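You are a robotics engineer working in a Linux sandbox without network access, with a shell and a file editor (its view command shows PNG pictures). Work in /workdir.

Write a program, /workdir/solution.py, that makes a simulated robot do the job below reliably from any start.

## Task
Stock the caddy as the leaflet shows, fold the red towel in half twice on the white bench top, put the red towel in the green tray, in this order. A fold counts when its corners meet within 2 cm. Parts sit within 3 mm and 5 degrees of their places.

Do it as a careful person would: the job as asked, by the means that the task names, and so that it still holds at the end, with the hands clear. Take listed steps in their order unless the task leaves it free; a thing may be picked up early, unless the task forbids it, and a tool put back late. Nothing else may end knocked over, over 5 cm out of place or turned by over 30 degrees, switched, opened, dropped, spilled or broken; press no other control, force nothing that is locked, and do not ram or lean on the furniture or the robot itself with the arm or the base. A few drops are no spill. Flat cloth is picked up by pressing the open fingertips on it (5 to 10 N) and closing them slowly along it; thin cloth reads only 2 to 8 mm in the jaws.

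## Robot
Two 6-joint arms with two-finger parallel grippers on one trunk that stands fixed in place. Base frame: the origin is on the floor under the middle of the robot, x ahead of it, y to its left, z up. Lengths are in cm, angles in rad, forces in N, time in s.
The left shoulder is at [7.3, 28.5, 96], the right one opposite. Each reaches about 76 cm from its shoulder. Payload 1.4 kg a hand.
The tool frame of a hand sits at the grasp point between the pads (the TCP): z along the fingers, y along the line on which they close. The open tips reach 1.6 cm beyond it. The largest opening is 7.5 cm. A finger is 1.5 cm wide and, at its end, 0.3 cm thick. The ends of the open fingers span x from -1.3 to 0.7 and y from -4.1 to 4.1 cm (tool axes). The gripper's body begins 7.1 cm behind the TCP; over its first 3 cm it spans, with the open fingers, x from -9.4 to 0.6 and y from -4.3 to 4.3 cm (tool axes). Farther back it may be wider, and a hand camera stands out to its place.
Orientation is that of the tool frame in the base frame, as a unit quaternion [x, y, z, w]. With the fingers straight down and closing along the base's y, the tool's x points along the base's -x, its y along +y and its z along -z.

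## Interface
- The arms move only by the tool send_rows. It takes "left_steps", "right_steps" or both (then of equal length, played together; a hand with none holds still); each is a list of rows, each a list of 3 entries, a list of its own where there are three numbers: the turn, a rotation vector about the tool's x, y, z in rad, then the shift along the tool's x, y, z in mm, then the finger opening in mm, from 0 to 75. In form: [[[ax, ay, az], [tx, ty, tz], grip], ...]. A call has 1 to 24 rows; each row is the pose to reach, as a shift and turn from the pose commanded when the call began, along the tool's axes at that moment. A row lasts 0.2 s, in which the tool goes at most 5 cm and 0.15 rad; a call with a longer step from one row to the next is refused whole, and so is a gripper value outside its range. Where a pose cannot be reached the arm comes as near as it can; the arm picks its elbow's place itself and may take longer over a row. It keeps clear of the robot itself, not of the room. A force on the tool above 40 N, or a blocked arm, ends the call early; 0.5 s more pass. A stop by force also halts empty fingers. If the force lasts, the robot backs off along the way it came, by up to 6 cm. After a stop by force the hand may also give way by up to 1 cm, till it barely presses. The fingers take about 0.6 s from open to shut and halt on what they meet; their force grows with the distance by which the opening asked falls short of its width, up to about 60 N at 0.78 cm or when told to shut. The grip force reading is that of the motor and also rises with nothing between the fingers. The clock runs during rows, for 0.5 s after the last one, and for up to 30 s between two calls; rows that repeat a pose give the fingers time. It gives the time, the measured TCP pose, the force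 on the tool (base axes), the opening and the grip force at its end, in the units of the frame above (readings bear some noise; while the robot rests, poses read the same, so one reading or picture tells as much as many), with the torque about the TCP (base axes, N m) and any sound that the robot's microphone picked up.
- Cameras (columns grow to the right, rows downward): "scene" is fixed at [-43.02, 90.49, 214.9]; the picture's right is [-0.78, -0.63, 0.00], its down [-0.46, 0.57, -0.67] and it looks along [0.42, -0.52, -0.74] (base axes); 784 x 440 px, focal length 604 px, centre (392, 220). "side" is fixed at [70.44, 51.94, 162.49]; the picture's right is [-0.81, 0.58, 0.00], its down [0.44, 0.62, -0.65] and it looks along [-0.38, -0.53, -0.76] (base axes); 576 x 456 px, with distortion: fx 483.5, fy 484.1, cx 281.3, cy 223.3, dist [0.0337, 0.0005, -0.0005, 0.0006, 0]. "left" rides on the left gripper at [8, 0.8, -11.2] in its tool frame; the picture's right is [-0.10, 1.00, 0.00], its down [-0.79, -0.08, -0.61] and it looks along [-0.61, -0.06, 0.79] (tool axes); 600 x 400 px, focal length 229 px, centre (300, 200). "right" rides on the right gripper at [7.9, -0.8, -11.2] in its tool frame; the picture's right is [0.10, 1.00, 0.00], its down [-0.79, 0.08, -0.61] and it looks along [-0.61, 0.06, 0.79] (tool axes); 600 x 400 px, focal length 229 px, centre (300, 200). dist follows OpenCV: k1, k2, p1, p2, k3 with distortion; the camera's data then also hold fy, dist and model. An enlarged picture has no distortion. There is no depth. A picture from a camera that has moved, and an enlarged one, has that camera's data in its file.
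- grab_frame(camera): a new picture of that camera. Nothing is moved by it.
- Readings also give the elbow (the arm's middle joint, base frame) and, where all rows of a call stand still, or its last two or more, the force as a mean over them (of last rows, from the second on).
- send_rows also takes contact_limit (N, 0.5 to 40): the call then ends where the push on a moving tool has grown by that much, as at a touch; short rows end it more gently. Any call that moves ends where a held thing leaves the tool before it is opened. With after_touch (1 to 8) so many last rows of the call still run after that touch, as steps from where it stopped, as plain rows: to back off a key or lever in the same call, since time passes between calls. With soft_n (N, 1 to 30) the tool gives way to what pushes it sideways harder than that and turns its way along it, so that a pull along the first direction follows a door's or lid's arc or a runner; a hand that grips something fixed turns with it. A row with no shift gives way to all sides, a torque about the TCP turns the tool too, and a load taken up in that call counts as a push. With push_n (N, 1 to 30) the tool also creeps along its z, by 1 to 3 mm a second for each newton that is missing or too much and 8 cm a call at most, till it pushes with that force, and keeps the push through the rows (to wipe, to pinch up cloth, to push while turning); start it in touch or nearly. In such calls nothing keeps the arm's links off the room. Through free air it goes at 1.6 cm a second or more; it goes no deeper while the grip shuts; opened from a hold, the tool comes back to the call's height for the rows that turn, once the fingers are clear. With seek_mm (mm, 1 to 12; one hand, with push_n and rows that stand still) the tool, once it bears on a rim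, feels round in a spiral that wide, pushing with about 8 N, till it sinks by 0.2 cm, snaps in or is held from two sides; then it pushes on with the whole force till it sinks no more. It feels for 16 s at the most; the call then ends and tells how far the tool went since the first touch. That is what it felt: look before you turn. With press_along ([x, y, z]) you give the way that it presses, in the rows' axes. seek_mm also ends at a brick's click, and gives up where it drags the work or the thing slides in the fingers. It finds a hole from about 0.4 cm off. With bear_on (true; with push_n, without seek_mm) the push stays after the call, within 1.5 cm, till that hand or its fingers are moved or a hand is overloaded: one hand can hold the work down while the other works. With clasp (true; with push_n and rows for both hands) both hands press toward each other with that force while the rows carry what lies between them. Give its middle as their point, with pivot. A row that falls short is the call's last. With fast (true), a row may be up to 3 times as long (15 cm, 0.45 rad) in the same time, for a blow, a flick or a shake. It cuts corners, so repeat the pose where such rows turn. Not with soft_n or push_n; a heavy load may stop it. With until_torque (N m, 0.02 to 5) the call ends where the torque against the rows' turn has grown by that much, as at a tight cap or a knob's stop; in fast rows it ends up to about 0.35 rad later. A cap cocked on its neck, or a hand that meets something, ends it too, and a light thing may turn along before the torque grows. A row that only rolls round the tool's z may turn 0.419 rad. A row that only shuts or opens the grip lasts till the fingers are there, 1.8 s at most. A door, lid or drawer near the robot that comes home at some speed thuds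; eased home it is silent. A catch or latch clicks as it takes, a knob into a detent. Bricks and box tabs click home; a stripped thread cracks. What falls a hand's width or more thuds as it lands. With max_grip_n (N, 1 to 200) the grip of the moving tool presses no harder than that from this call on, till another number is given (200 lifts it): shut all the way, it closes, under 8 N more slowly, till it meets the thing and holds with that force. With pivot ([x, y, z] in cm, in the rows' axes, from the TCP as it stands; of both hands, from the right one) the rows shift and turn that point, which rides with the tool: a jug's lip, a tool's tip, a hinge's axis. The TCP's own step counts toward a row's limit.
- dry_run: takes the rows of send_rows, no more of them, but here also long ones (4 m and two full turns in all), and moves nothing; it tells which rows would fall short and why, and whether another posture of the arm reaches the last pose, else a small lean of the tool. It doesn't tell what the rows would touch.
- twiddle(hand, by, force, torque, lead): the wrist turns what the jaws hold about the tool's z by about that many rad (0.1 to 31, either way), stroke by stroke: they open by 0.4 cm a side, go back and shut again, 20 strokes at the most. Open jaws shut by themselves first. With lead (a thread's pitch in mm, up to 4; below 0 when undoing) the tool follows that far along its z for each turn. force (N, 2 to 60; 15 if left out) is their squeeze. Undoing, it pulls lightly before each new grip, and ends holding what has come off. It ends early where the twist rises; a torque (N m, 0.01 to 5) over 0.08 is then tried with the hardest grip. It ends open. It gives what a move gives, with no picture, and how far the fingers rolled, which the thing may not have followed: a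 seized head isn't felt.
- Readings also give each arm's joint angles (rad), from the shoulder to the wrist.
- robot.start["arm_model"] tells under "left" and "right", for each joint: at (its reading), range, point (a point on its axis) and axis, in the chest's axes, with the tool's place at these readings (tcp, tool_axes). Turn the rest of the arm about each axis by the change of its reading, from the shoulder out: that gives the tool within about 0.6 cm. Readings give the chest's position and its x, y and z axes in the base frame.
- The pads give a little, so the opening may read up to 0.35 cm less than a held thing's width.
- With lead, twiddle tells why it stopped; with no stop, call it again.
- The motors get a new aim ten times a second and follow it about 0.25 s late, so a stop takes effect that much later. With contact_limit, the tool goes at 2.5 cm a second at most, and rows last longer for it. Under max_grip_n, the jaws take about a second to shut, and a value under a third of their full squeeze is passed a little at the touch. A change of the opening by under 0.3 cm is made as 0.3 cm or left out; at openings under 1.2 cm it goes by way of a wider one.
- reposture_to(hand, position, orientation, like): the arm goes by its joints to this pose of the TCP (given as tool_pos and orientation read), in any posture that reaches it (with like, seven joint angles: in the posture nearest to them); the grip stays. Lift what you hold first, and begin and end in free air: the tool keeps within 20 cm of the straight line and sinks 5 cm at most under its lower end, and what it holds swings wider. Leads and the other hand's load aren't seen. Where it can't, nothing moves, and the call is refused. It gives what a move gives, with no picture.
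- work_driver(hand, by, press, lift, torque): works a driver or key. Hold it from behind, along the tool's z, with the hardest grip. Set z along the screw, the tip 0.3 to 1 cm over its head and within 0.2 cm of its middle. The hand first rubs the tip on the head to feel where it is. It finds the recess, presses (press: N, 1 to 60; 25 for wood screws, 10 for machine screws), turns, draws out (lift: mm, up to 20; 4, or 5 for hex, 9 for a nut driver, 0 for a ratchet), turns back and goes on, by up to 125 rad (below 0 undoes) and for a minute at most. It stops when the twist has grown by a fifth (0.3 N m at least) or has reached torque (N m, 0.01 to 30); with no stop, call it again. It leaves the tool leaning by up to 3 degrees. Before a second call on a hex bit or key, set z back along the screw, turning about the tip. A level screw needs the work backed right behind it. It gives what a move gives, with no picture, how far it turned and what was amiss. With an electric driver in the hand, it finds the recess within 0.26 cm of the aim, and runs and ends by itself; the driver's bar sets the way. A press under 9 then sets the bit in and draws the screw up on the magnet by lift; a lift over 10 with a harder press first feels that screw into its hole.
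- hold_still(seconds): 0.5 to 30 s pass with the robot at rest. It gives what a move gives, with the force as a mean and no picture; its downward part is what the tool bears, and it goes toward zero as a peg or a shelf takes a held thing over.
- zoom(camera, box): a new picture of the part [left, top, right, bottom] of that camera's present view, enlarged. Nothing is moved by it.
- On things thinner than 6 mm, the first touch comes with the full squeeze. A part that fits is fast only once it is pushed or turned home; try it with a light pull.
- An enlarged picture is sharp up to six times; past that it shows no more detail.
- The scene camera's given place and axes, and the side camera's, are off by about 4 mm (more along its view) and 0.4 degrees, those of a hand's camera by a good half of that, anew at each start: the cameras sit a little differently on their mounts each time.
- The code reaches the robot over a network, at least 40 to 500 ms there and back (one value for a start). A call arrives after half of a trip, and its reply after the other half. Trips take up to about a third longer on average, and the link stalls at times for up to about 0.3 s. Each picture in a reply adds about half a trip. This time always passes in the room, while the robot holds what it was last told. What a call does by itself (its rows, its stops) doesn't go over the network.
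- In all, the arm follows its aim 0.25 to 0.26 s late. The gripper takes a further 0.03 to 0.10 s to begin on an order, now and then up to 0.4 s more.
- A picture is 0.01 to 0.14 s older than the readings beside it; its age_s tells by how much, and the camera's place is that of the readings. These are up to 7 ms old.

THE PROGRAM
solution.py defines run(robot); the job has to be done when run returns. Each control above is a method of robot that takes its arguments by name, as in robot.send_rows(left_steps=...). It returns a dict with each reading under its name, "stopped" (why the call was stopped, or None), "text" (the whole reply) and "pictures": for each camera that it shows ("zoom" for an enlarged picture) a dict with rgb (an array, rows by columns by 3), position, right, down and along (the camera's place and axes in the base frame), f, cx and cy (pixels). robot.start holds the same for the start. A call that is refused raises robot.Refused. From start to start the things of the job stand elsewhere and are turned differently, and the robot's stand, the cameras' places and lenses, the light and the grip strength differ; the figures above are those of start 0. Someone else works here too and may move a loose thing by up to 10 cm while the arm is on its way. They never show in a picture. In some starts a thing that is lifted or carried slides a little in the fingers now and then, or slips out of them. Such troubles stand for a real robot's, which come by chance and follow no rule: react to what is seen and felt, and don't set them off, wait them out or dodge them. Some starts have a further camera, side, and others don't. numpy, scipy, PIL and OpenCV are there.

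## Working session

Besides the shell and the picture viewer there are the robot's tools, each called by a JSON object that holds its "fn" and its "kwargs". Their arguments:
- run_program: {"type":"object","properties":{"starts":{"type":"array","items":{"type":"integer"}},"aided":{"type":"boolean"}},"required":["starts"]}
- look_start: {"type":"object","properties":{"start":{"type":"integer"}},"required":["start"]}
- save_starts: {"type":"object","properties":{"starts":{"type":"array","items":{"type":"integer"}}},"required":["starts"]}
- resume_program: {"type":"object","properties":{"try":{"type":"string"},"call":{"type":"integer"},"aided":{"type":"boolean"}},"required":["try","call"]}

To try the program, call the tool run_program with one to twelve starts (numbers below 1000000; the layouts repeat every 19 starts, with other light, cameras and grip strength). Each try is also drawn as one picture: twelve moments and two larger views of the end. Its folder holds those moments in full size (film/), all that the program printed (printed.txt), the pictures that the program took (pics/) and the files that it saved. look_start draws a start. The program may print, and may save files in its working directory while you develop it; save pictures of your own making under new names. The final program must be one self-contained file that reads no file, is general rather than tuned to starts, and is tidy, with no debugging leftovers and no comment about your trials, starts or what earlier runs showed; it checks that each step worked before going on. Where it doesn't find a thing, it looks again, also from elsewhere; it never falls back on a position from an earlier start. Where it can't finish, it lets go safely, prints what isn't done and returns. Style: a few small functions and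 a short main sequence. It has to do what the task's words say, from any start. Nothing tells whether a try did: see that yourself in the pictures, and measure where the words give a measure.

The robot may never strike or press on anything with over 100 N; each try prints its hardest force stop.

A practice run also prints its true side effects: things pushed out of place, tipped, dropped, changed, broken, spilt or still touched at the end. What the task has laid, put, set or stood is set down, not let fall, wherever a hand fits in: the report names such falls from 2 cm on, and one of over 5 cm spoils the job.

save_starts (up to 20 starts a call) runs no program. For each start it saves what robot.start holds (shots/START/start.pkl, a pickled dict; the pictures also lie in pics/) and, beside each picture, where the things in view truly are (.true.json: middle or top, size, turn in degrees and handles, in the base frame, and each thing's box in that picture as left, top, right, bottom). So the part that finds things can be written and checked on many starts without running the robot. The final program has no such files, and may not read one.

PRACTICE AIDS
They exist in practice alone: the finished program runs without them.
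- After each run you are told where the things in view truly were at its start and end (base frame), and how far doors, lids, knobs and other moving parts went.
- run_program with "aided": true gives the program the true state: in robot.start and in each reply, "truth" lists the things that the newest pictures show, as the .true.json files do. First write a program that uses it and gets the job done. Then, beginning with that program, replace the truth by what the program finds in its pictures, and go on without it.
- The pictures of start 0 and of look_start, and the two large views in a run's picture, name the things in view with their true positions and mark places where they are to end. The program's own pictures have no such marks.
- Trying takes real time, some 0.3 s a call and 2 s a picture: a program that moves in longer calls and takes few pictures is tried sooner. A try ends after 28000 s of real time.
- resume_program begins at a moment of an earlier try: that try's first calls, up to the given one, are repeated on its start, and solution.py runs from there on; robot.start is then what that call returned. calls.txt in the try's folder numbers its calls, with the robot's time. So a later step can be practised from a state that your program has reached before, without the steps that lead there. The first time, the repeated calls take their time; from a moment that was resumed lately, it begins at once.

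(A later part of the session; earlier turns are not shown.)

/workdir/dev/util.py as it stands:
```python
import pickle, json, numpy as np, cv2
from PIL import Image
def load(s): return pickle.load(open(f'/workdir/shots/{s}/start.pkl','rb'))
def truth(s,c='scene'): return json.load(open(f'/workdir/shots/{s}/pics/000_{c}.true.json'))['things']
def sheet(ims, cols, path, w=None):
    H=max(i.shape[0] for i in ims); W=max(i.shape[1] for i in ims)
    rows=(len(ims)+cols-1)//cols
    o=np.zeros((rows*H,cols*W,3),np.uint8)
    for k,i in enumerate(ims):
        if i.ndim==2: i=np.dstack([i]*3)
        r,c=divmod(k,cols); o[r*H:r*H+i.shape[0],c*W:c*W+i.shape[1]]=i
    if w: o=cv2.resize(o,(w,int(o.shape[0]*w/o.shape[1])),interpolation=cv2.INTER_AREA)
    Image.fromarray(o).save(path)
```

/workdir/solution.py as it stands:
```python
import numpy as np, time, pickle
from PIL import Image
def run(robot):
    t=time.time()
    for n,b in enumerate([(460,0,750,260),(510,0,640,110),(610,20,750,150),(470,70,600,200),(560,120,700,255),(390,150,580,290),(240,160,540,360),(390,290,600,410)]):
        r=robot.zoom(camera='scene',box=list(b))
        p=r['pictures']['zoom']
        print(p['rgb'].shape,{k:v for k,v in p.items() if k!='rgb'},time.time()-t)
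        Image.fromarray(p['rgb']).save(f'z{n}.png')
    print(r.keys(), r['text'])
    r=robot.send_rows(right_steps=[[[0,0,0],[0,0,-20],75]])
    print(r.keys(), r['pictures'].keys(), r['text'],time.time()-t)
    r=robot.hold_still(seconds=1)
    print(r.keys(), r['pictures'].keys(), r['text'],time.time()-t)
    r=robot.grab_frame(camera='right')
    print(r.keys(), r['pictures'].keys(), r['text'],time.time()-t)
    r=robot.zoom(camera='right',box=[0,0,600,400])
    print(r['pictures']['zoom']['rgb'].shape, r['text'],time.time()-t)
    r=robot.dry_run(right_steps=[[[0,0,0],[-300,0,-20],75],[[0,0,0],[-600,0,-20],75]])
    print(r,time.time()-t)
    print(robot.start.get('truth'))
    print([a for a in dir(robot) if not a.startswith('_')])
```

View /workdir/v/a.png

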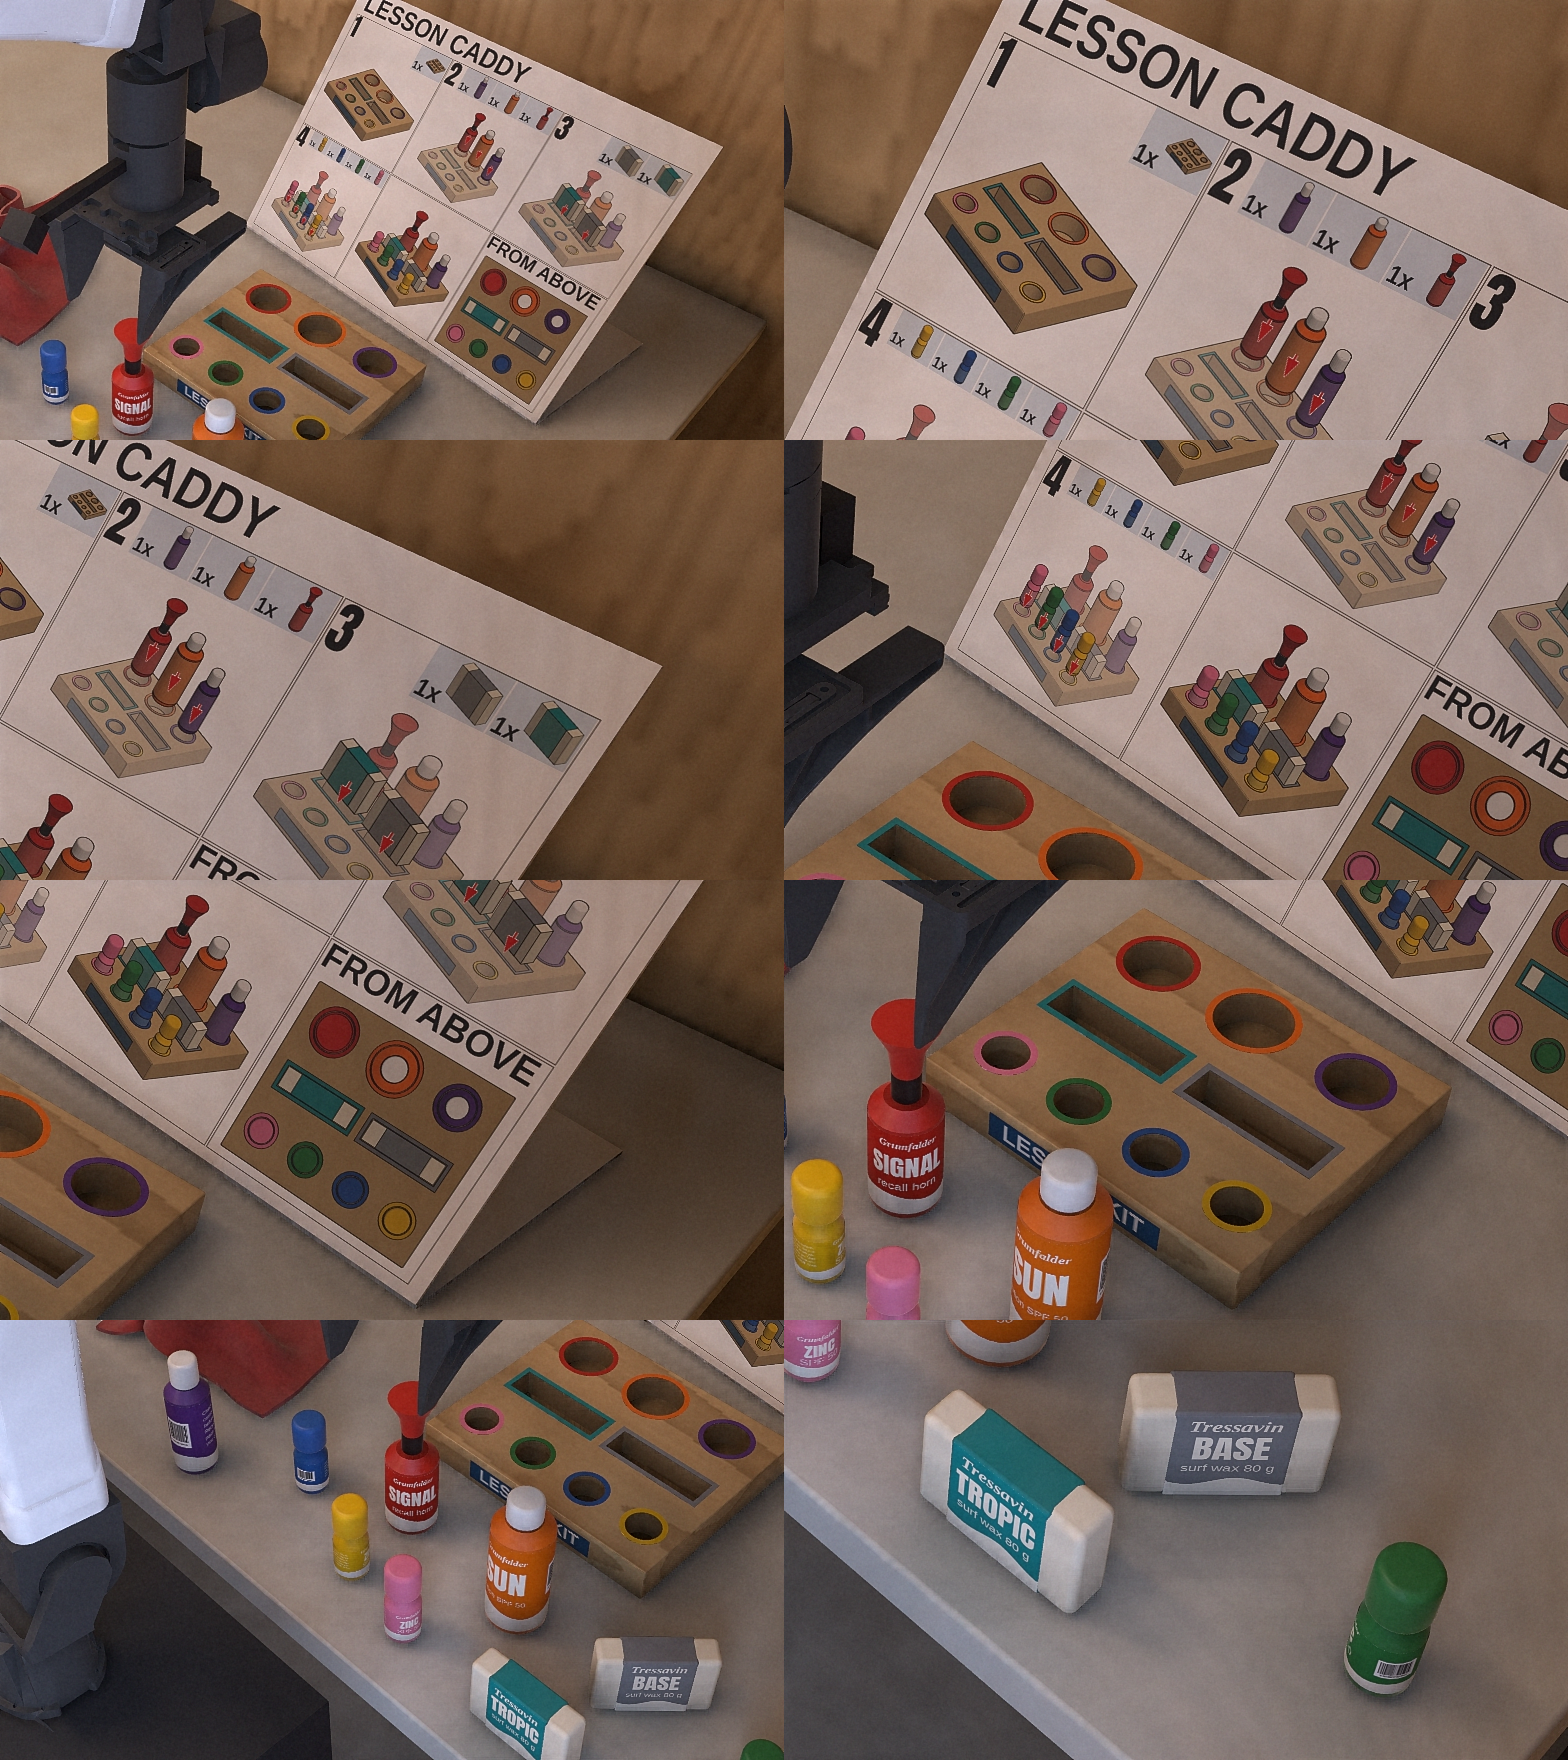

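```bash
cd /workdir/dev; cat > kin0.py <<'E'
import numpy as np
from scipy.spatial.transform import Rotation as Rot
def pose(p,R):
    T=np.eye(4);T[:3,:3]=R;T[:3,3]=p;return T
def rd(r,h): return pose(r[h+'_tool_pos'],Rot.from_quat(r[h+'_orientation']).as_matrix())
def fk(m,q,frames=False):
    T=np.eye(4);F=[]
    for i in range(7):
        if i==2: F.append(T.copy());continue
        a=np.array(m['axis'][i]);a=a/np.linalg.norm(a);p=np.array(m['point'][i])+[0,0,96]
        R=Rot.from_rotvec(a*(q[i]-m['at'][i])).as_matrix()
        T=T@pose(p-R@p,R);F.append(T.copy())
    T0=pose(np.array(m['tcp'])+[0,0,96],Rot.from_matrix(np.array(m['tool_axes']).T).as_matrix())
    return (T@T0,F) if frames else T@T0
def tool(p,yaw=0,tilt=0,lean=0):
    R=Rot.from_euler('ZYX',[yaw,-tilt,lean],degrees=True).as_matrix()@np.diag([-1.,1,-1])
    return pose(p,R)
def rows(A,B,grip,step=4.0,ang=0.12):
    D=np.linalg.inv(A)@B; rv=Rot.from_matrix(D[:3,:3]).as_rotvec(); t=D[:3,3]
    n=int(max(1,np.ceil(np.linalg.norm(t)/step),np.ceil(np.linalg.norm(rv)/ang)))
    return [[(rv*k/n).tolist(),(t*10*k/n).tolist(),grip] for k in range(1,n+1)]
E
python3 -c "
from util import *; from kin0 import *
np.set_printoptions(precision=3,suppress=True)
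for s in (0,4,7):
  for h in ('left','right'):
    m=load(s)['arm_model'][h]
    q=[0,0,0,np.pi/2,0,np.pi/2,0]
    T,F=fk(m,q,True)
    print(h,T[:3].round(3).tolist())
    for i in range(7):
        if i!=2: print('   ',i,F[i][:3,:3]@(np.array(m['point'][i])+[0,0,96])+F[i][:3,3],F[i][:3,:3]@m['axis'][i])
" | head -30
```

```text
left [[0.0, -0.0, 1.0, 56.538], [0.0, 1.0, 0.0, 30.003], [-1.0, 0.0, 0.0, 124.005]]
    0 [ 6.   30.   91.91] [ 0.  0. -1.]
    1 [ 8.004 29.998 96.   ] [-0.  1. -0.]
    3 [  7.994  30.    122.399] [-0.  1. -0.]
    4 [ 32.501  29.996 128.404] [-0.  1.  0.]
    5 [ 39.903  30.002 132.345] [-0. -0.  1.]
    6 [ 43.431  30.007 128.403] [-1. -0. -0.]
right [[-0.0, 0.0, 1.0, 56.53], [-0.0, 1.0, -0.0, -30.0], [-1.0, -0.0, -0.0, 124.005]]
    0 [  6.   -30.    91.91] [0. 0. 1.]
    1 [  7.995 -30.     96.   ] [ 0.  1. -0.]
    3 [  8.    -29.993 122.4  ] [ 0.  1. -0.]
    4 [ 32.497 -29.998 128.402] [0. 1. 0.]
    5 [ 39.897 -29.999 132.36 ] [-0.  0. -1.]
    6 [ 43.428 -30.004 128.406] [ 1. -0.  0.]
left [[-0.0, -0.0, 1.0, 56.532], [0.0, 1.0, 0.0, 30.0], [-1.0, 0.0, -0.0, 124.008]]
    0 [ 6.   30.   91.91] [ 0.  0. -1.]
    1 [ 8.001 29.996 96.   ] [-0.  1.  0.]
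    3 [  8.001  29.998 122.399] [-0.  1. -0.]
    4 [ 32.497  29.997 128.4  ] [-0.  1. -0.]
    5 [ 39.903  30.003 132.351] [0. 0. 1.]
    6 [ 43.427  29.995 128.404] [-1. -0.  0.]
right [[-0.0, -0.0, 1.0, 56.531], [0.0, 1.0, 0.0, -29.995], [-1.0, 0.0, -0.0, 124.001]]
    0 [  6.   -30.    91.91] [0. 0. 1.]
    1 [  8. -30.  96.] [-0.  1.  0.]
    3 [  8.003 -29.993 122.404] [-0.  1.  0.]
    4 [ 32.502 -29.998 128.398] [-0.  1. -0.]
    5 [ 39.9   -30.001 132.352] [-0. -0. -1.]
    6 [ 43.432 -30.001 128.394] [ 1.  0. -0.]
left [[-0.0, -0.0, 1.0, 56.527], [-0.0, 1.0, 0.0, 30.004], [-1.0, -0.0, -0.0, 123.988]]
    0 [ 6.   30.   91.91] [ 0.  0. -1.]
```

```bash
cd /workdir/dev; cat >> kin0.py <<'E'
SIDE={'left':1,'right':-1}
LO=np.array([-2.58,-1.535,0.035,-1.535,0.035,-2.059]);HI=np.array([3.01,2.059,3.05,1.535,3.106,2.059])
def ik(h,T):
    s=SIDE[h];R=T[:3,:3];W=T[:3,3]-R@[4.4,0,16.63]-[6,30*s,96]
    az=np.arctan2(W[1],W[0]);er=np.array([np.cos(az),np.sin(az),0]);et=np.array([-er[1],er[0],0])
    z=R[:,2];pitch=np.arctan2(-z[2],z@er);side=np.arcsin(z@et)
    r=np.hypot(W[0],W[1])-2-7.4*np.cos(pitch);hh=W[2]+7.4*np.sin(pitch)
    d=np.hypot(r,hh);L1=26.4;L2=np.hypot(24.5,6)
    if d>L1+L2 or d<2: return None
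    bend=np.arccos((d*d-L1*L1-L2*L2)/(2*L1*L2))
    q2=np.arctan2(r,hh)-np.arctan2(L2*np.sin(bend),L1+L2*np.cos(bend))
    q4=bend+np.arctan2(6,24.5)
    q5=pitch-q2-q4+np.pi/2
    x0=-np.sin(pitch)*er-np.cos(pitch)*np.array([0,0,1.]);y0=np.cross(z,x0)
    roll=np.arctan2(R[:,0]@y0,R[:,0]@x0)
    return np.array([-s*az,q2,q4,q5,np.pi/2+s*side,-s*roll])
def ok(h,T,m=0.05):
    q=ik(h,T); return q is not None and (q>LO+m).all() and (q<HI-m).all()
E
python3 -c "
from util import *; from kin0 import *
np.set_printoptions(precision=3,suppress=True)
for h in ('left','right'):
    m=load(0)['arm_model'][h]
    for k in range(2):
        q=np.array([.3,.4,0,1.2,1.0,1.3,.5])+np.random.randn(7)*.2;q[2]=0
        print(q,ik(h,fk(m,q)))
for z in (75,80,85,90,95,100,105,110):
    s=''
    for tilt in (-20,-10,0,10,20,30,40,50,60):
        rr=[r for r in np.arange(5,80,.5) if ok('right',tool([6+r,-30,z],0,tilt))]
        s+=f' {tilt}:{min(rr)}-{max(rr)}' if rr else f' {tilt}:--'
    print(z,s)
"
cat > e1.py <<'E'
import pickle,time
def run(robot):
    log=[]
    st={'r':robot.start}
    cmd={h:rd(robot.start,h) for h in SIDE}
    def go(h,T,grip=75):
        R=rows(cmd[h],T,grip)
        st['r']=robot.send_rows(**{h+'_steps':R+[R[-1]]}); cmd[h]=T
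        if st['r']['stopped']: print('STOP',st['r']['stopped'])
    def snap(cam,box=None,tag=''):
        p=robot.grab_frame(camera=cam)['pictures'][cam] if box is None else robot.zoom(camera=cam,box=box)['pictures']['zoom']
        log.append(dict(tag=tag,cam=cam,pic=p,r={k:v for k,v in st['r'].items() if k not in('pictures','truth','arm_model')},cmd=dict(cmd)))
    def zoom_at(cam,P,rad,tag):
        c=robot.start['pictures'][cam];d=np.array(P)-c['position'];z=d@c['along']
        u=c['cx']+c['f']*(d@c['right'])/z;v=c['cy']+c['f']*(d@c['down'])/z;w=c['f']*rad/z
        try: snap(cam,[u-w,v-w,u+w,v+w],tag)
        except robot.Refused as e: print(e)
    C=np.array([t for t in robot.start['truth'] if t['name']=='white bench top'][0]['top'])+[-8.5,-37.5,3]
    go('left',tool([25,25,97]))
    rng=np.random.default_rng(1)
    n=0
    while n<36:
        yaw=rng.uniform(-110,110);tilt=rng.uniform(-10,40);lean=rng.uniform(-20,20)
        T=tool([0,0,0],yaw,tilt,lean)
        d=T[:3,:3]@[-0.25,rng.uniform(-.3,.3),0.97]
        camz=rng.uniform(99,112)
        cam=C-d*(camz-C[2])/-d[2]
        T[:3,3]=cam-T[:3,:3]@[7.9,-.8,-11.2]
        if T[2,3]<92 or cam[2]<98 or not ok('right',T,.08) or T[0,3]<24 or T[0,3]>C[0]+6 or T[1,3]<C[1]-14 or T[1,3]>-5: continue
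        D=np.linalg.inv(cmd['right'])@T;rv=Rot.from_matrix(D[:3,:3]).as_rotvec()
        if np.linalg.norm(rv)>1.6: continue
        if not all(ok('right',cmd['right']@pose(D[:3,3]*k,Rot.from_rotvec(rv*k).as_matrix()),.02) for k in np.linspace(.1,1,10)): continue
        go('right',T); snap('right',tag='cal'); n+=1
        m=rd(st['r'],'right');print(n,round(yaw),round(tilt),round(lean),T[:3,3].round(1),(m[:3,3]-T[:3,3]).round(2),np.degrees(Rot.from_matrix(m[:3,:3]@T[:3,:3].T).as_rotvec()).round(1),st['r']['right_ft_force'],st['r']['t'])
        if n%4==0: zoom_at('scene',T[:3,3]+[0,0,6],14,'hand')
        if n%6==0:
            p=log[-1]['pic'] if log[-1]['cam']=='right' else log[-2]['pic']
            d=C-p['position'];z=d@p['along'];u=300+229*(d@p['right'])/z;v=200+229*(d@p['down'])/z;w=229*13/z
            try: snap('right',[max(0,u-w),max(0,v-w),min(600,u+w),min(400,v+w)],'zcad')
            except robot.Refused as e: print(e)
    pickle.dump(log,open('log.pkl','wb'))
E
cat kin0.py e1.py > ../solution.py
```

```text
[0.301 0.776 0.    1.113 1.005 0.904 0.615] [0.301 0.776 1.112 1.005 0.904 0.615]
[0.021 0.34  0.    1.518 1.112 1.101 0.467] [0.021 0.34  1.518 1.112 1.101 0.467]
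[ 0.27   0.366  0.     0.806  1.127  1.188 -0.024] [ 0.27   0.366  0.806  1.127  1.188 -0.023]
[0.211 0.61  0.    1.096 0.7   1.281 0.305] [0.211 0.61  1.096 0.7   1.281 0.305]
75  -20:5.0-40.0 -10:5.0-45.0 0:7.0-49.0 10:11.5-53.0 20:15.5-57.5 30:20.0-61.5 40:24.0-65.5 50:27.5-69.0 60:33.5-71.5
80  -20:5.0-38.5 -10:5.0-44.0 0:5.0-48.5 10:7.0-52.5 20:12.0-57.0 30:17.5-61.0 40:22.5-65.0 50:27.5-69.0 60:30.5-72.0
85  -20:5.0-36.0 -10:5.0-42.0 0:5.0-47.0 10:5.0-51.5 20:5.0-56.0 30:7.5-60.0 40:12.0-64.5 50:24.0-68.5 60:29.5-72.0
90  -20:5.0-31.5 -10:5.0-38.5 0:5.0-44.5 10:5.0-50.0 20:5.0-54.0 30:5.0-58.5 40:9.5-63.0 50:14.5-67.5 60:18.5-71.0
95  -20:6.0-23.0 -10:5.0-32.5 0:5.0-40.5 10:5.0-47.0 20:5.0-52.0 30:5.0-56.5 40:7.5-61.5 50:11.5-66.0 60:16.5-70.0
100  -20:-- -10:-- 0:12.0-33.0 10:9.0-42.5 20:7.5-49.0 30:6.0-54.0 40:7.5-59.0 50:10.0-63.5 60:12.5-68.0
105  -20:-- -10:-- 0:-- 10:18.5-33.0 20:12.5-44.0 30:9.0-50.5 40:7.5-55.5 50:10.0-61.0 60:12.5-65.5
110  -20:-- -10:-- 0:-- 10:-- 20:23.5-33.0 30:14.5-45.5 40:10.0-51.5 50:10.0-57.0 60:12.5-62.5
```

{"fn": "run_program", "kwargs": {"starts": [0,7,18], "aided": true}}

```text
start 0: the program ran to its end; ended at 100 s after 88 calls; force stops 0; side effects: none; picture: runs/003_start0/film.png
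truly, at the start (base frame, cm): signal horn middle [30.0, -32.8, 80.2], turned 179.0 degrees; sun lotion bottle middle [25.6, -50.3, 80.0], turned -160.0 degrees; sting spray can middle [26.9, -41.4, 79.4], turned -7.0 degrees; lesson wax block middle [27.7, -61.5, 76.7], turned -65.0 degrees; lesson wax block middle [34.0, -41.8, 76.7], turned 98.0 degrees; face zinc stick middle [46.4, -61.5, 77.5], turned 45.0 degrees; face zinc stick middle [42.3, -55.6, 77.5], turned -101.0 degrees; face zinc stick middle [32.7, -23.3, 77.5], turned 30.0 degrees; face zinc stick middle [28.1, -11.9, 77.5], turned -30.0 degrees; red towel middle [45.8, -2.7, 75.9], its own corners [[34.5, 2.8, 74.3], [49.3, 1.8, 74.3], [60.0, -5.6, 77.5], [35.0, -15.9, 74.3]], 35% lying open; white bench top top [56.6, -3.0, 74.0], turned -90.0 degrees; green tray top [39.6, 33.0, 74.4], turned -90.0 degrees; green tray middle [39.6, 33.0, 76.0], turned -90.0 degrees; lesson caddy middle [48.1, -40.5, 75.5], turned -90.0 degrees
truly, at the end (base frame, cm): signal horn middle [30.0, -32.8, 80.2], turned 179.0 degrees; sun lotion bottle middle [25.6, -50.3, 80.0], turned -160.0 degrees; sting spray can middle [26.9, -41.4, 79.4], turned -7.0 degrees; lesson wax block middle [27.7, -61.5, 76.7], turned -65.0 degrees; lesson wax block middle [34.0, -41.8, 76.7], turned 98.0 degrees; face zinc stick middle [46.4, -61.5, 77.5], turned 45.0 degrees; face zinc stick middle [42.3, -55.6, 77.5], turned -101.0 degrees; face zinc stick middle [32.7, -23.3, 77.5], turned 30.0 degrees; face zinc stick middle [28.1, -11.9, 77.5], turned -30.0 degrees; red towel middle [45.8, -2.7, 75.9], its own corners [[34.5, 2.8, 74.3], [49.3, 1.8, 74.3], [60.0, -5.6, 77.5], [35.0, -15.9, 74.3]], 35% lying open; white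 bench top top [56.6, -3.0, 74.0], turned -90.0 degrees; green tray top [39.6, 33.0, 74.4], turned -90.0 degrees; lesson caddy middle [48.1, -40.5, 75.5], turned -90.0 degrees; green tray middle [39.6, 33.0, 76.0], turned -90.0 degrees; leaflet middle [72.3, -30.8, 87.3], turned -93.0 degrees
0.2 -0.3] [1.4, -1.2, 0.5] 26.4
10 -42 10 18 [ 43.3 -36.8 102.9] [-0.1  -0.1   0.05] [ 0.2 -0.3  0.1] [-7.9, 2.6, -5.3] 28.6
11 51 20 -8 [ 45.6 -46.2  94.5] [0.01 0.09 0.1 ] [-0.3 -0.3 -0.1] [7.5, -3.8, 2.4] 32.5
12 -8 34 -7 [ 26.  -16.4 104.9] [ 0.02  0.17 -0.21] [0.  0.3 0.2] [0.0, -1.5, -1.7] 35.7
13 -96 -5 19 [ 38.9 -41.4  92.3] [-0.05  0.17 -0.08] [-0.5  0.2  0.3] [-4.7, 2.7, -1.0] 40.2
14 -81 9 -6 [ 44.  -38.8  94.7] [-0.06  0.15  0.01] [ 0.4 -0.1  0.1] [-3.4, 0.8, -1.5] 42.3
15 -49 18 2 [ 44.  -35.7  96.3] [-0.04 -0.16 -0.21] [-0.4  0.1 -0.2] [4.3, 0.3, 0.6] 44.6
16 17 38 -2 [ 33.8 -51.   95.8] [ 0.   -0.05 -0.12] [-0.4 -0.2 -0.2] [-4.2, 5.7, -4.2] 47.8
17 -25 18 5 [ 44.1 -34.3  96.1] [-0.14  0.06 -0.08] [ 0.  -0.3  0.5] [-2.1, 1.4, -0.7] 50.6
18 -63 -3 19 [ 52.2 -41.   93. ] [-0.06  0.04  0.15] [-0.4  0.1  0.3] [-4.0, 2.5, -1.1] 53.2
19 -50 19 12 [ 45.2 -35.3  95. ] [ 0.18 -0.09  0.  ] [ 0.4 -0.1 -0.3] [2.4, -0.8, 0.4] 55.4
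20 5 14 2 [ 40.6 -34.8 100.2] [-0.13 -0.16 -0.18] [-0.2  0.2 -0.4] [-1.2, -0.3, -1.5] 58.2
21 -49 36 1 [ 41.3 -25.1  96.8] [-0.11  0.06  0.04] [ 0.3 -0.   0. ] [-5.9, -3.6, -2.3] 61.4
22 -26 24 -12 [ 41.8 -26.8  99.1] [-0.05  0.02  0.01] [-0.3 -0.3 -0.1] [-2.1, -1.0, -1.1] 63.4
23 -5 22 -5 [ 39.1 -46.9  96.8] [-0.21 -0.01  0.02] [-0.1  0.2 -0.4] [-0.3, 0.6, -0.7] 65.8
24 -44 31 -1 [ 42.9 -26.6  97.1] [-0.21  0.07 -0.03] [ 0.1 -0.1  0.1] [-1.3, -0.3, 0.6] 68.1
25 -62 6 2 [ 49.5 -38.8  93.3] [-0.    0.1   0.12] [-0.5 -0.1 -0.3] [-6.4, 1.7, -1.7] 70.9
26 -64 40 9 [ 28.4 -29.1  96.3] [0.14 0.07 0.11] [ 0.5 -0.4  0.3] [2.4, -1.8, -0.9] 73.2
27 -49 11 -1 [ 41.5 -40.2  97.9] [-0.11  0.12 -0.12] [-0.4  0.1 -0. ] [-2.9, 2.0, -1.6] 75.4
28 14 33 -12 [ 25.9 -27.7  99.2] [0.17 0.11 0.01] [ 0.3 -0.5  0.3] [1.6, -0.2, 1.6] 78.6
29 -31 18 17 [ 46.7 -34.9  93.5] [-0.05  0.04 -0.09] [-0.3  0.1  0.4] [-3.2, 1.1, 0.0] 81.4
30 48 10 -8 [ 50.4 -44.6  92.7] [0.01 0.2  0.1 ] [ 0.3 -0.2 -0.1] [-3.0, 1.0, -1.0] 84.9
31 86 11 -9 [ 35.5 -42.5  93.3] [ 0.09 -0.04  0.14] [-0.4 -0.3 -0.2] [4.4, -1.4, 0.6] 87.7
32 62 -9 -13 [ 42.  -34.   93.7] [-0.21  0.1   0.02] [ 0.2 -0.2  0.5] [-1.9, -0.8, 0.1] 89.8
33 8 34 9 [ 28.8 -45.2 100.8] [ 0.   -0.05 -0.09] [-0.1  0.1 -0.2] [0.3, 2.1, -1.9] 93.2
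34 -6 34 -14 [ 29.2 -27.3 101.1] [-0.05  0.12 -0.16] [ 0.1 -0.2  0.1] [3.6, -1.2, 3.0] 95.4
35 -14 20 0 [ 39.2 -35.4 100.1] [-0.08  0.04 -0.21] [-0.2 -0.1 -0.1] [-2.4, 0.5, -1.8] 97.4
36 -38 20 9 [ 45.5 -32.7  95.7] [-0.18 -0.06 -0.  ] [0.1 0.1 0.1] [-2.7, -0.2, -0.6] 99.4

start 7: the program ran to its end; ended at 119 s after 88 calls; force stops 0; side effects: none; picture: runs/003_start7/film.png
truly, at the start (base frame, cm): signal horn middle [27.5, -32.1, 80.2], turned -82.0 degrees; sun lotion bottle middle [25.0, -56.0, 80.0], turned 168.0 degrees; sting spray can middle [32.9, -12.7, 79.4], turned 54.0 degrees; lesson wax block middle [43.5, -47.1, 76.7], turned 180.0 degrees; lesson wax block middle [29.0, -45.0, 76.7], turned -90.0 degrees; face zinc stick middle [38.2, -56.7, 77.5], turned -64.0 degrees; face zinc stick middle [42.7, -10.5, 77.5], turned 8.0 degrees; face zinc stick middle [32.9, -36.7, 77.5], turned -6.0 degrees; face zinc stick middle [34.0, -31.5, 77.5], turned -72.0 degrees; red towel middle [37.6, 8.1, 75.9], its own corners [[25.4, 10.2, 74.3], [39.5, 13.5, 74.3], [51.8, 11.1, 76.9], [32.7, -7.9, 74.3]], 35% lying open; white bench top top [56.6, 7.0, 74.0], turned -90.0 degrees; green tray top [39.6, 43.0, 74.4], turned -90.0 degrees; lesson caddy middle [48.1, -30.5, 75.5], turned -90.0 degrees
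truly, at the end (base frame, cm): signal horn middle [27.5, -32.1, 80.2], turned -82.0 degrees; sun lotion bottle middle [25.0, -56.0, 80.0], turned 168.0 degrees; sting spray can middle [32.9, -12.7, 79.4], turned 54.0 degrees; lesson wax block middle [43.5, -47.1, 76.7], turned 180.0 degrees; lesson wax block middle [29.0, -45.0, 76.7], turned -90.0 degrees; face zinc stick middle [38.2, -56.7, 77.5], turned -64.0 degrees; face zinc stick middle [42.7, -10.5, 77.5], turned 8.0 degrees; face zinc stick middle [32.9, -36.7, 77.5], turned -6.0 degrees; face zinc stick middle [34.0, -31.5, 77.5], turned -72.0 degrees; red towel middle [37.6, 8.1, 75.9], its own corners [[25.4, 10.2, 74.3], [39.5, 13.5, 74.3], [51.8, 11.1, 76.9], [32.7, -7.9, 74.3]], 35% lying open; white bench top top [56.6, 7.0, 74.0], turned -90.0 degrees; green tray top [39.6, 43.0, 74.4], turned -90.0 degrees; lesson caddy middle [48.1, -30.5, 75.5], turned -90.0 degrees; green tray middle [39.6, 43.0, 76.0], turned -90.0 degrees; leaflet middle [79.8, -25.3, 87.3], turned -84.0 degrees
.07  0.19 -0.01] [ 0.2 -0.2 -0.1] [-1.9, -0.2, -1.2] 32.8
11 -82 9 -3 [ 46.6 -28.3  95. ] [-0.07  0.13  0.13] [-0.2 -0.2  0.4] [-1.5, -0.4, -0.1] 35.9
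12 -41 19 19 [ 28.6 -35.  102. ] [ 0.15 -0.06  0.01] [-0.3 -0.4 -0.1] [1.6, 0.5, 0.1] 39.1
13 -42 10 18 [ 43.3 -26.8 102.9] [-0.01  0.06  0.01] [-0.1 -0.1  0.1] [-3.4, -0.3, -1.9] 42.9
14 51 20 -8 [ 45.6 -36.2  94.5] [-0.04  0.08 -0.01] [-0.1  0.1 -0. ] [2.1, -0.1, 0.8] 47.4
15 17 38 -2 [ 33.8 -41.   95.8] [ 0.08 -0.08  0.  ] [-0.3  0.3  0.1] [1.5, -1.1, 0.8] 50.3
16 -25 18 5 [ 44.1 -24.3  96.1] [-0.07 -0.04  0.07] [ 0.2 -0.2 -0. ] [0.0, 0.8, 0.7] 53.7
17 -63 -3 19 [ 52.2 -31.   93. ] [-0.06  0.01  0.23] [-0.5 -0.3  0.2] [-3.3, 1.0, 0.7] 57.3
18 -50 19 12 [ 45.2 -25.3  95. ] [ 0.14 -0.03 -0.12] [ 0.7  0.3 -0.2] [3.2, -0.6, 0.3] 59.7
19 5 14 2 [ 40.6 -24.8 100.2] [-0.03 -0.09  0.02] [ 0.  -0.1 -0.5] [-2.3, -0.3, -1.9] 63.6
20 -49 36 1 [ 41.3 -15.1  96.8] [-0.03 -0.04 -0.01] [ 0.  -0.   0.3] [-2.4, -1.3, -1.4] 67.0
-4.378444022826869 is not a number from 0 to 440
21 -26 24 -12 [ 41.8 -16.8  99.1] [-0.04  0.1   0.07] [-0.2 -0.4 -0.1] [-2.2, -1.3, -1.4] 69.8
22 -5 22 -5 [ 39.1 -36.9  96.8] [-0.03 -0.1   0.02] [-0.2  0.3 -0.3] [1.7, -0.2, 1.0] 72.7
23 -44 31 -1 [ 42.9 -16.6  97.1] [-0.09  0.    0.06] [ 0.1 -0.  -0.1] [-5.3, -2.8, -3.3] 75.6
24 -62 6 2 [ 49.5 -28.8  93.3] [ 0.04 -0.08  0.18] [-0.3 -0.6 -0.1] [-3.5, -1.3, -1.1] 78.3
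25 -64 40 9 [ 28.4 -19.1  96.3] [ 0.06  0.07 -0.  ] [0.1 0.4 0.3] [0.8, 1.0, -0.4] 82.3
26 -49 11 -1 [ 41.5 -30.2  97.9] [-0.17  0.08  0.03] [-0.4 -0.3 -0.3] [-2.8, 0.1, -1.6] 85.0
27 14 33 -12 [ 25.9 -17.7  99.2] [0.16 0.07 0.01] [ 0.4  0.1 -0.1] [1.1, -1.0, 0.7] 88.7
28 -31 18 17 [ 46.7 -24.9  93.5] [-0.15 -0.1   0.08] [-0.5 -0.3  0.2] [-2.2, -0.1, -1.0] 91.7
29 48 10 -8 [ 50.4 -34.6  92.7] [-0.    0.27  0.08] [ 0.2 -0.3 -0.1] [-3.9, 1.1, -0.4] 96.3
30 86 11 -9 [ 35.5 -32.5  93.3] [ 0.23 -0.06  0.1 ] [-0.2 -0.2 -0. ] [1.7, 1.0, 0.7] 99.2
31 62 -9 -13 [ 42.  -24.   93.7] [ 0.02 -0.1   0.04] [ 0.4 -0.1 -0.1] [-2.1, -1.2, -0.7] 102.4
32 8 34 9 [ 28.8 -35.2 100.8] [ 0.1  -0.    0.07] [-0.3 -0.1 -0.3] [2.5, 0.5, 1.8] 106.0
33 -6 34 -14 [ 29.2 -17.3 101.1] [-0.04 -0.1   0.01] [ 0.1 -0.1 -0. ] [-1.7, -3.2, -2.7] 109.2
34 -14 20 0 [ 39.2 -25.4 100.1] [-0.04 -0.07  0.06] [-0.1 -0.4 -0.4] [-1.1, -1.0, -1.4] 111.7
35 -38 20 9 [ 45.5 -22.7  95.7] [-0.24 -0.14  0.05] [-0.1  0.3  0.1] [-3.3, -0.7, -1.3] 114.2
36 16 29 0 [ 36.8 -27.5  94.4] [-0.01  0.1  -0.07] [-0.2  0.1 -0.4] [0.8, 0.9, 0.4] 117.4

start 18: the program ran to its end; ended at 123 s after 88 calls; force stops 0; side effects: none; picture: runs/003_start18/film.png
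truly, at the start (base frame, cm): signal horn middle [35.5, -13.9, 80.2], turned 36.0 degrees; sun lotion bottle middle [28.3, -29.0, 80.0], turned -43.0 degrees; sting spray can middle [19.9, -27.5, 79.4], turned 101.0 degrees; lesson wax block middle [21.9, -47.6, 76.7], turned -13.0 degrees; lesson wax block middle [39.0, -49.3, 76.7], turned -134.0 degrees; face zinc stick middle [25.2, -20.4, 77.5], turned 116.0 degrees; face zinc stick middle [23.0, -56.3, 77.5], turned -60.0 degrees; face zinc stick middle [28.0, -41.5, 77.5], turned 35.0 degrees; face zinc stick middle [21.7, -15.3, 77.5], turned 23.0 degrees; red towel middle [34.1, 9.0, 75.9], its own corners [[22.1, 9.0, 74.3], [36.6, 13.9, 74.3], [48.4, 10.4, 76.9], [27.1, -5.3, 74.3]], 34% lying open; white bench top top [51.6, 7.0, 74.0], turned -90.0 degrees; green tray top [34.6, 43.0, 74.4], turned -90.0 degrees; lesson caddy middle [43.1, -30.5, 75.5], turned -90.0 degrees
truly, at the end (base frame, cm): signal horn middle [35.5, -13.9, 80.2], turned 36.0 degrees; sun lotion bottle middle [28.3, -29.0, 80.0], turned -43.0 degrees; sting spray can middle [19.9, -27.5, 79.4], turned 101.0 degrees; lesson wax block middle [21.9, -47.6, 76.7], turned -13.0 degrees; lesson wax block middle [39.0, -49.3, 76.7], turned -134.0 degrees; face zinc stick middle [25.2, -20.4, 77.5], turned 116.0 degrees; face zinc stick middle [23.0, -56.3, 77.5], turned -60.0 degrees; face zinc stick middle [28.0, -41.5, 77.5], turned 35.0 degrees; face zinc stick middle [21.7, -15.3, 77.5], turned 23.0 degrees; red towel middle [34.1, 9.0, 75.9], its own corners [[22.1, 9.0, 74.3], [36.6, 13.9, 74.3], [48.4, 10.4, 76.9], [27.1, -5.3, 74.3]], 34% lying open; white bench top top [51.6, 7.0, 74.0], turned -90.0 degrees; green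 tray top [34.6, 43.0, 74.4], turned -90.0 degrees; lesson caddy middle [43.1, -30.5, 75.5], turned -90.0 degrees; green tray middle [34.6, 43.0, 76.0], turned -90.0 degrees; leaflet middle [69.6, -17.4, 87.3], turned -102.0 degrees
1] [1.6, 0.6, 0.0] 33.9
11 51 20 -8 [ 40.6 -36.2  94.5] [-0.11  0.    0.2 ] [-0.3  0.2 -0.1] [-0.4, 1.0, 1.4] 38.4
12 17 38 -2 [ 28.8 -41.   95.8] [ 0.21 -0.02  0.01] [-0.4  0.   0.1] [2.4, -0.6, 0.3] 41.3
-3.1585174403031573 is not a number from 0 to 440
13 -25 18 5 [ 39.1 -24.3  96.1] [-0.14 -0.2   0.04] [ 0.2 -0.2 -0. ] [-2.1, -1.5, -1.1] 45.2
14 -63 -3 19 [ 47.2 -31.   93. ] [-0.16  0.01  0.1 ] [-0.2 -0.1  0. ] [-6.5, 2.0, -2.4] 48.1
15 -50 19 12 [ 40.2 -25.3  95. ] [ 0.09  0.01 -0.09] [ 0.4 -0.1 -0.1] [3.1, -0.1, 0.6] 50.5
16 5 14 2 [ 35.6 -24.8 100.2] [ 0.07 -0.16 -0.06] [-0.1 -0.  -0.5] [1.6, 0.3, 1.2] 53.7
17 -49 36 1 [ 36.3 -15.1  96.8] [-0.07 -0.08  0.03] [ 0.3 -0.   0. ] [1.2, 0.8, 0.4] 57.8
18 36 -2 -2 [ 42.2 -27.9  95.7] [-0.09  0.05  0.1 ] [-0.2 -0.2 -0.1] [-3.2, -0.4, -1.4] 62.2
19 -26 24 -12 [ 36.8 -16.8  99.1] [-0.07 -0.12 -0.1 ] [0.3 0.  0.1] [-1.2, 0.0, -1.3] 66.5
20 -5 22 -5 [ 34.1 -36.9  96.8] [-0.12 -0.07 -0.01] [0.  0.1 0.1] [1.2, 0.7, 0.2] 69.3
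-0.663300015927355 is not a number from 0 to 440
21 -44 31 -1 [ 37.9 -16.6  97.1] [-0.33 -0.04 -0.03] [ 0.4 -0.   0.1] [-2.1, -2.7, -1.1] 72.4
22 -62 6 2 [ 44.5 -28.8  93.3] [-0.21  0.03  0.07] [-0.2 -0.2 -0.4] [-5.3, -0.3, -1.1] 75.1
23 -49 11 -1 [ 36.5 -30.2  97.9] [ 0.2   0.1  -0.21] [ 0.3 -0.1 -0.2] [2.6, -0.9, 0.4] 77.2
24 12 11 17 [ 42.5 -41.9  93.1] [-0.2   0.03 -0.04] [-0.2 -0.   0. ] [-2.6, 1.1, -1.4] 80.8
25 -31 18 17 [ 41.7 -24.9  93.5] [ 0.07 -0.02  0.02] [0.3 0.2 0.2] [0.1, -0.5, -1.2] 84.8
26 48 10 -8 [ 45.4 -34.6  92.7] [-0.01  0.16  0.17] [ 0.3 -0.3  0.2] [-2.9, 0.3, -0.8] 88.8
27 86 11 -9 [ 30.5 -32.5  93.3] [0.07 0.   0.06] [-0.1 -0.3 -0.1] [1.7, -0.5, 0.8] 91.6
28 62 -9 -13 [ 37.  -24.   93.7] [-0.07 -0.08  0.12] [ 0.4 -0.3 -0.1] [-3.5, -2.7, -1.8] 94.1
29 -6 34 -14 [ 24.2 -17.3 101.1] [ 0.    0.06 -0.13] [0.  0.3 0.1] [1.2, 0.5, -0.2] 98.6
30 -14 20 0 [ 34.2 -25.4 100.1] [-0.36 -0.17 -0.01] [-0.2  0.2 -0.1] [-0.6, 0.2, -1.1] 101.0
31 -38 20 9 [ 40.5 -22.7  95.7] [-0.21  0.02  0.12] [ 0.  -0.1 -0.1] [-1.0, -0.7, -0.5] 104.0
32 16 29 0 [ 31.8 -27.5  94.4] [0.09 0.02 0.01] [ 0.  -0.1  0. ] [1.3, 0.9, 0.0] 107.3
33 90 28 -13 [ 43.8 -41.6  96.8] [-0.25  0.15  0.07] [-0.2 -0.   0.1] [-2.1, 1.6, -1.0] 111.4
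34 20 15 -18 [ 30.3 -16.3  97.4] [-0.1   0.02  0.01] [ 0.3  0.  -0.2] [1.2, -0.1, 1.3] 115.3
35 78 12 -20 [ 25.1 -33.9  99.9] [-0.06  0.05 -0.13] [-0.2  0.1  0. ] [1.9, -1.9, 0.8] 118.6
36 69 1 0 [ 35.7 -27.5  94.6] [-0.23 -0.09 -0.11] [ 0.4  0.1 -0.2] [-1.8, -1.0, 0.4] 121.0
```

```bash
ls /workdir/runs
```

```text
002_start4
003_start0
003_start18
003_start7
```

```bash
cd /workdir/dev; python3 -c "
from util import *
L=pickle.load(open('../runs/003_start7/log.pkl','rb'))
a=[e['pic']['rgb'] for e in L if e['tag']=='zcad'][:4]+[e['pic']['rgb'] for e in L if e['tag']=='cal'][:4]
sheet(a,2,'../v/a.png')
a=[e['pic']['rgb'][:,130:654] for s in (7,18) for e in pickle.load(open(f'../runs/003_start{s}/log.pkl','rb')) if e['tag']=='hand'][:9]
sheet(a,3,'../v/b.png')"
```

```text
(no output)
```

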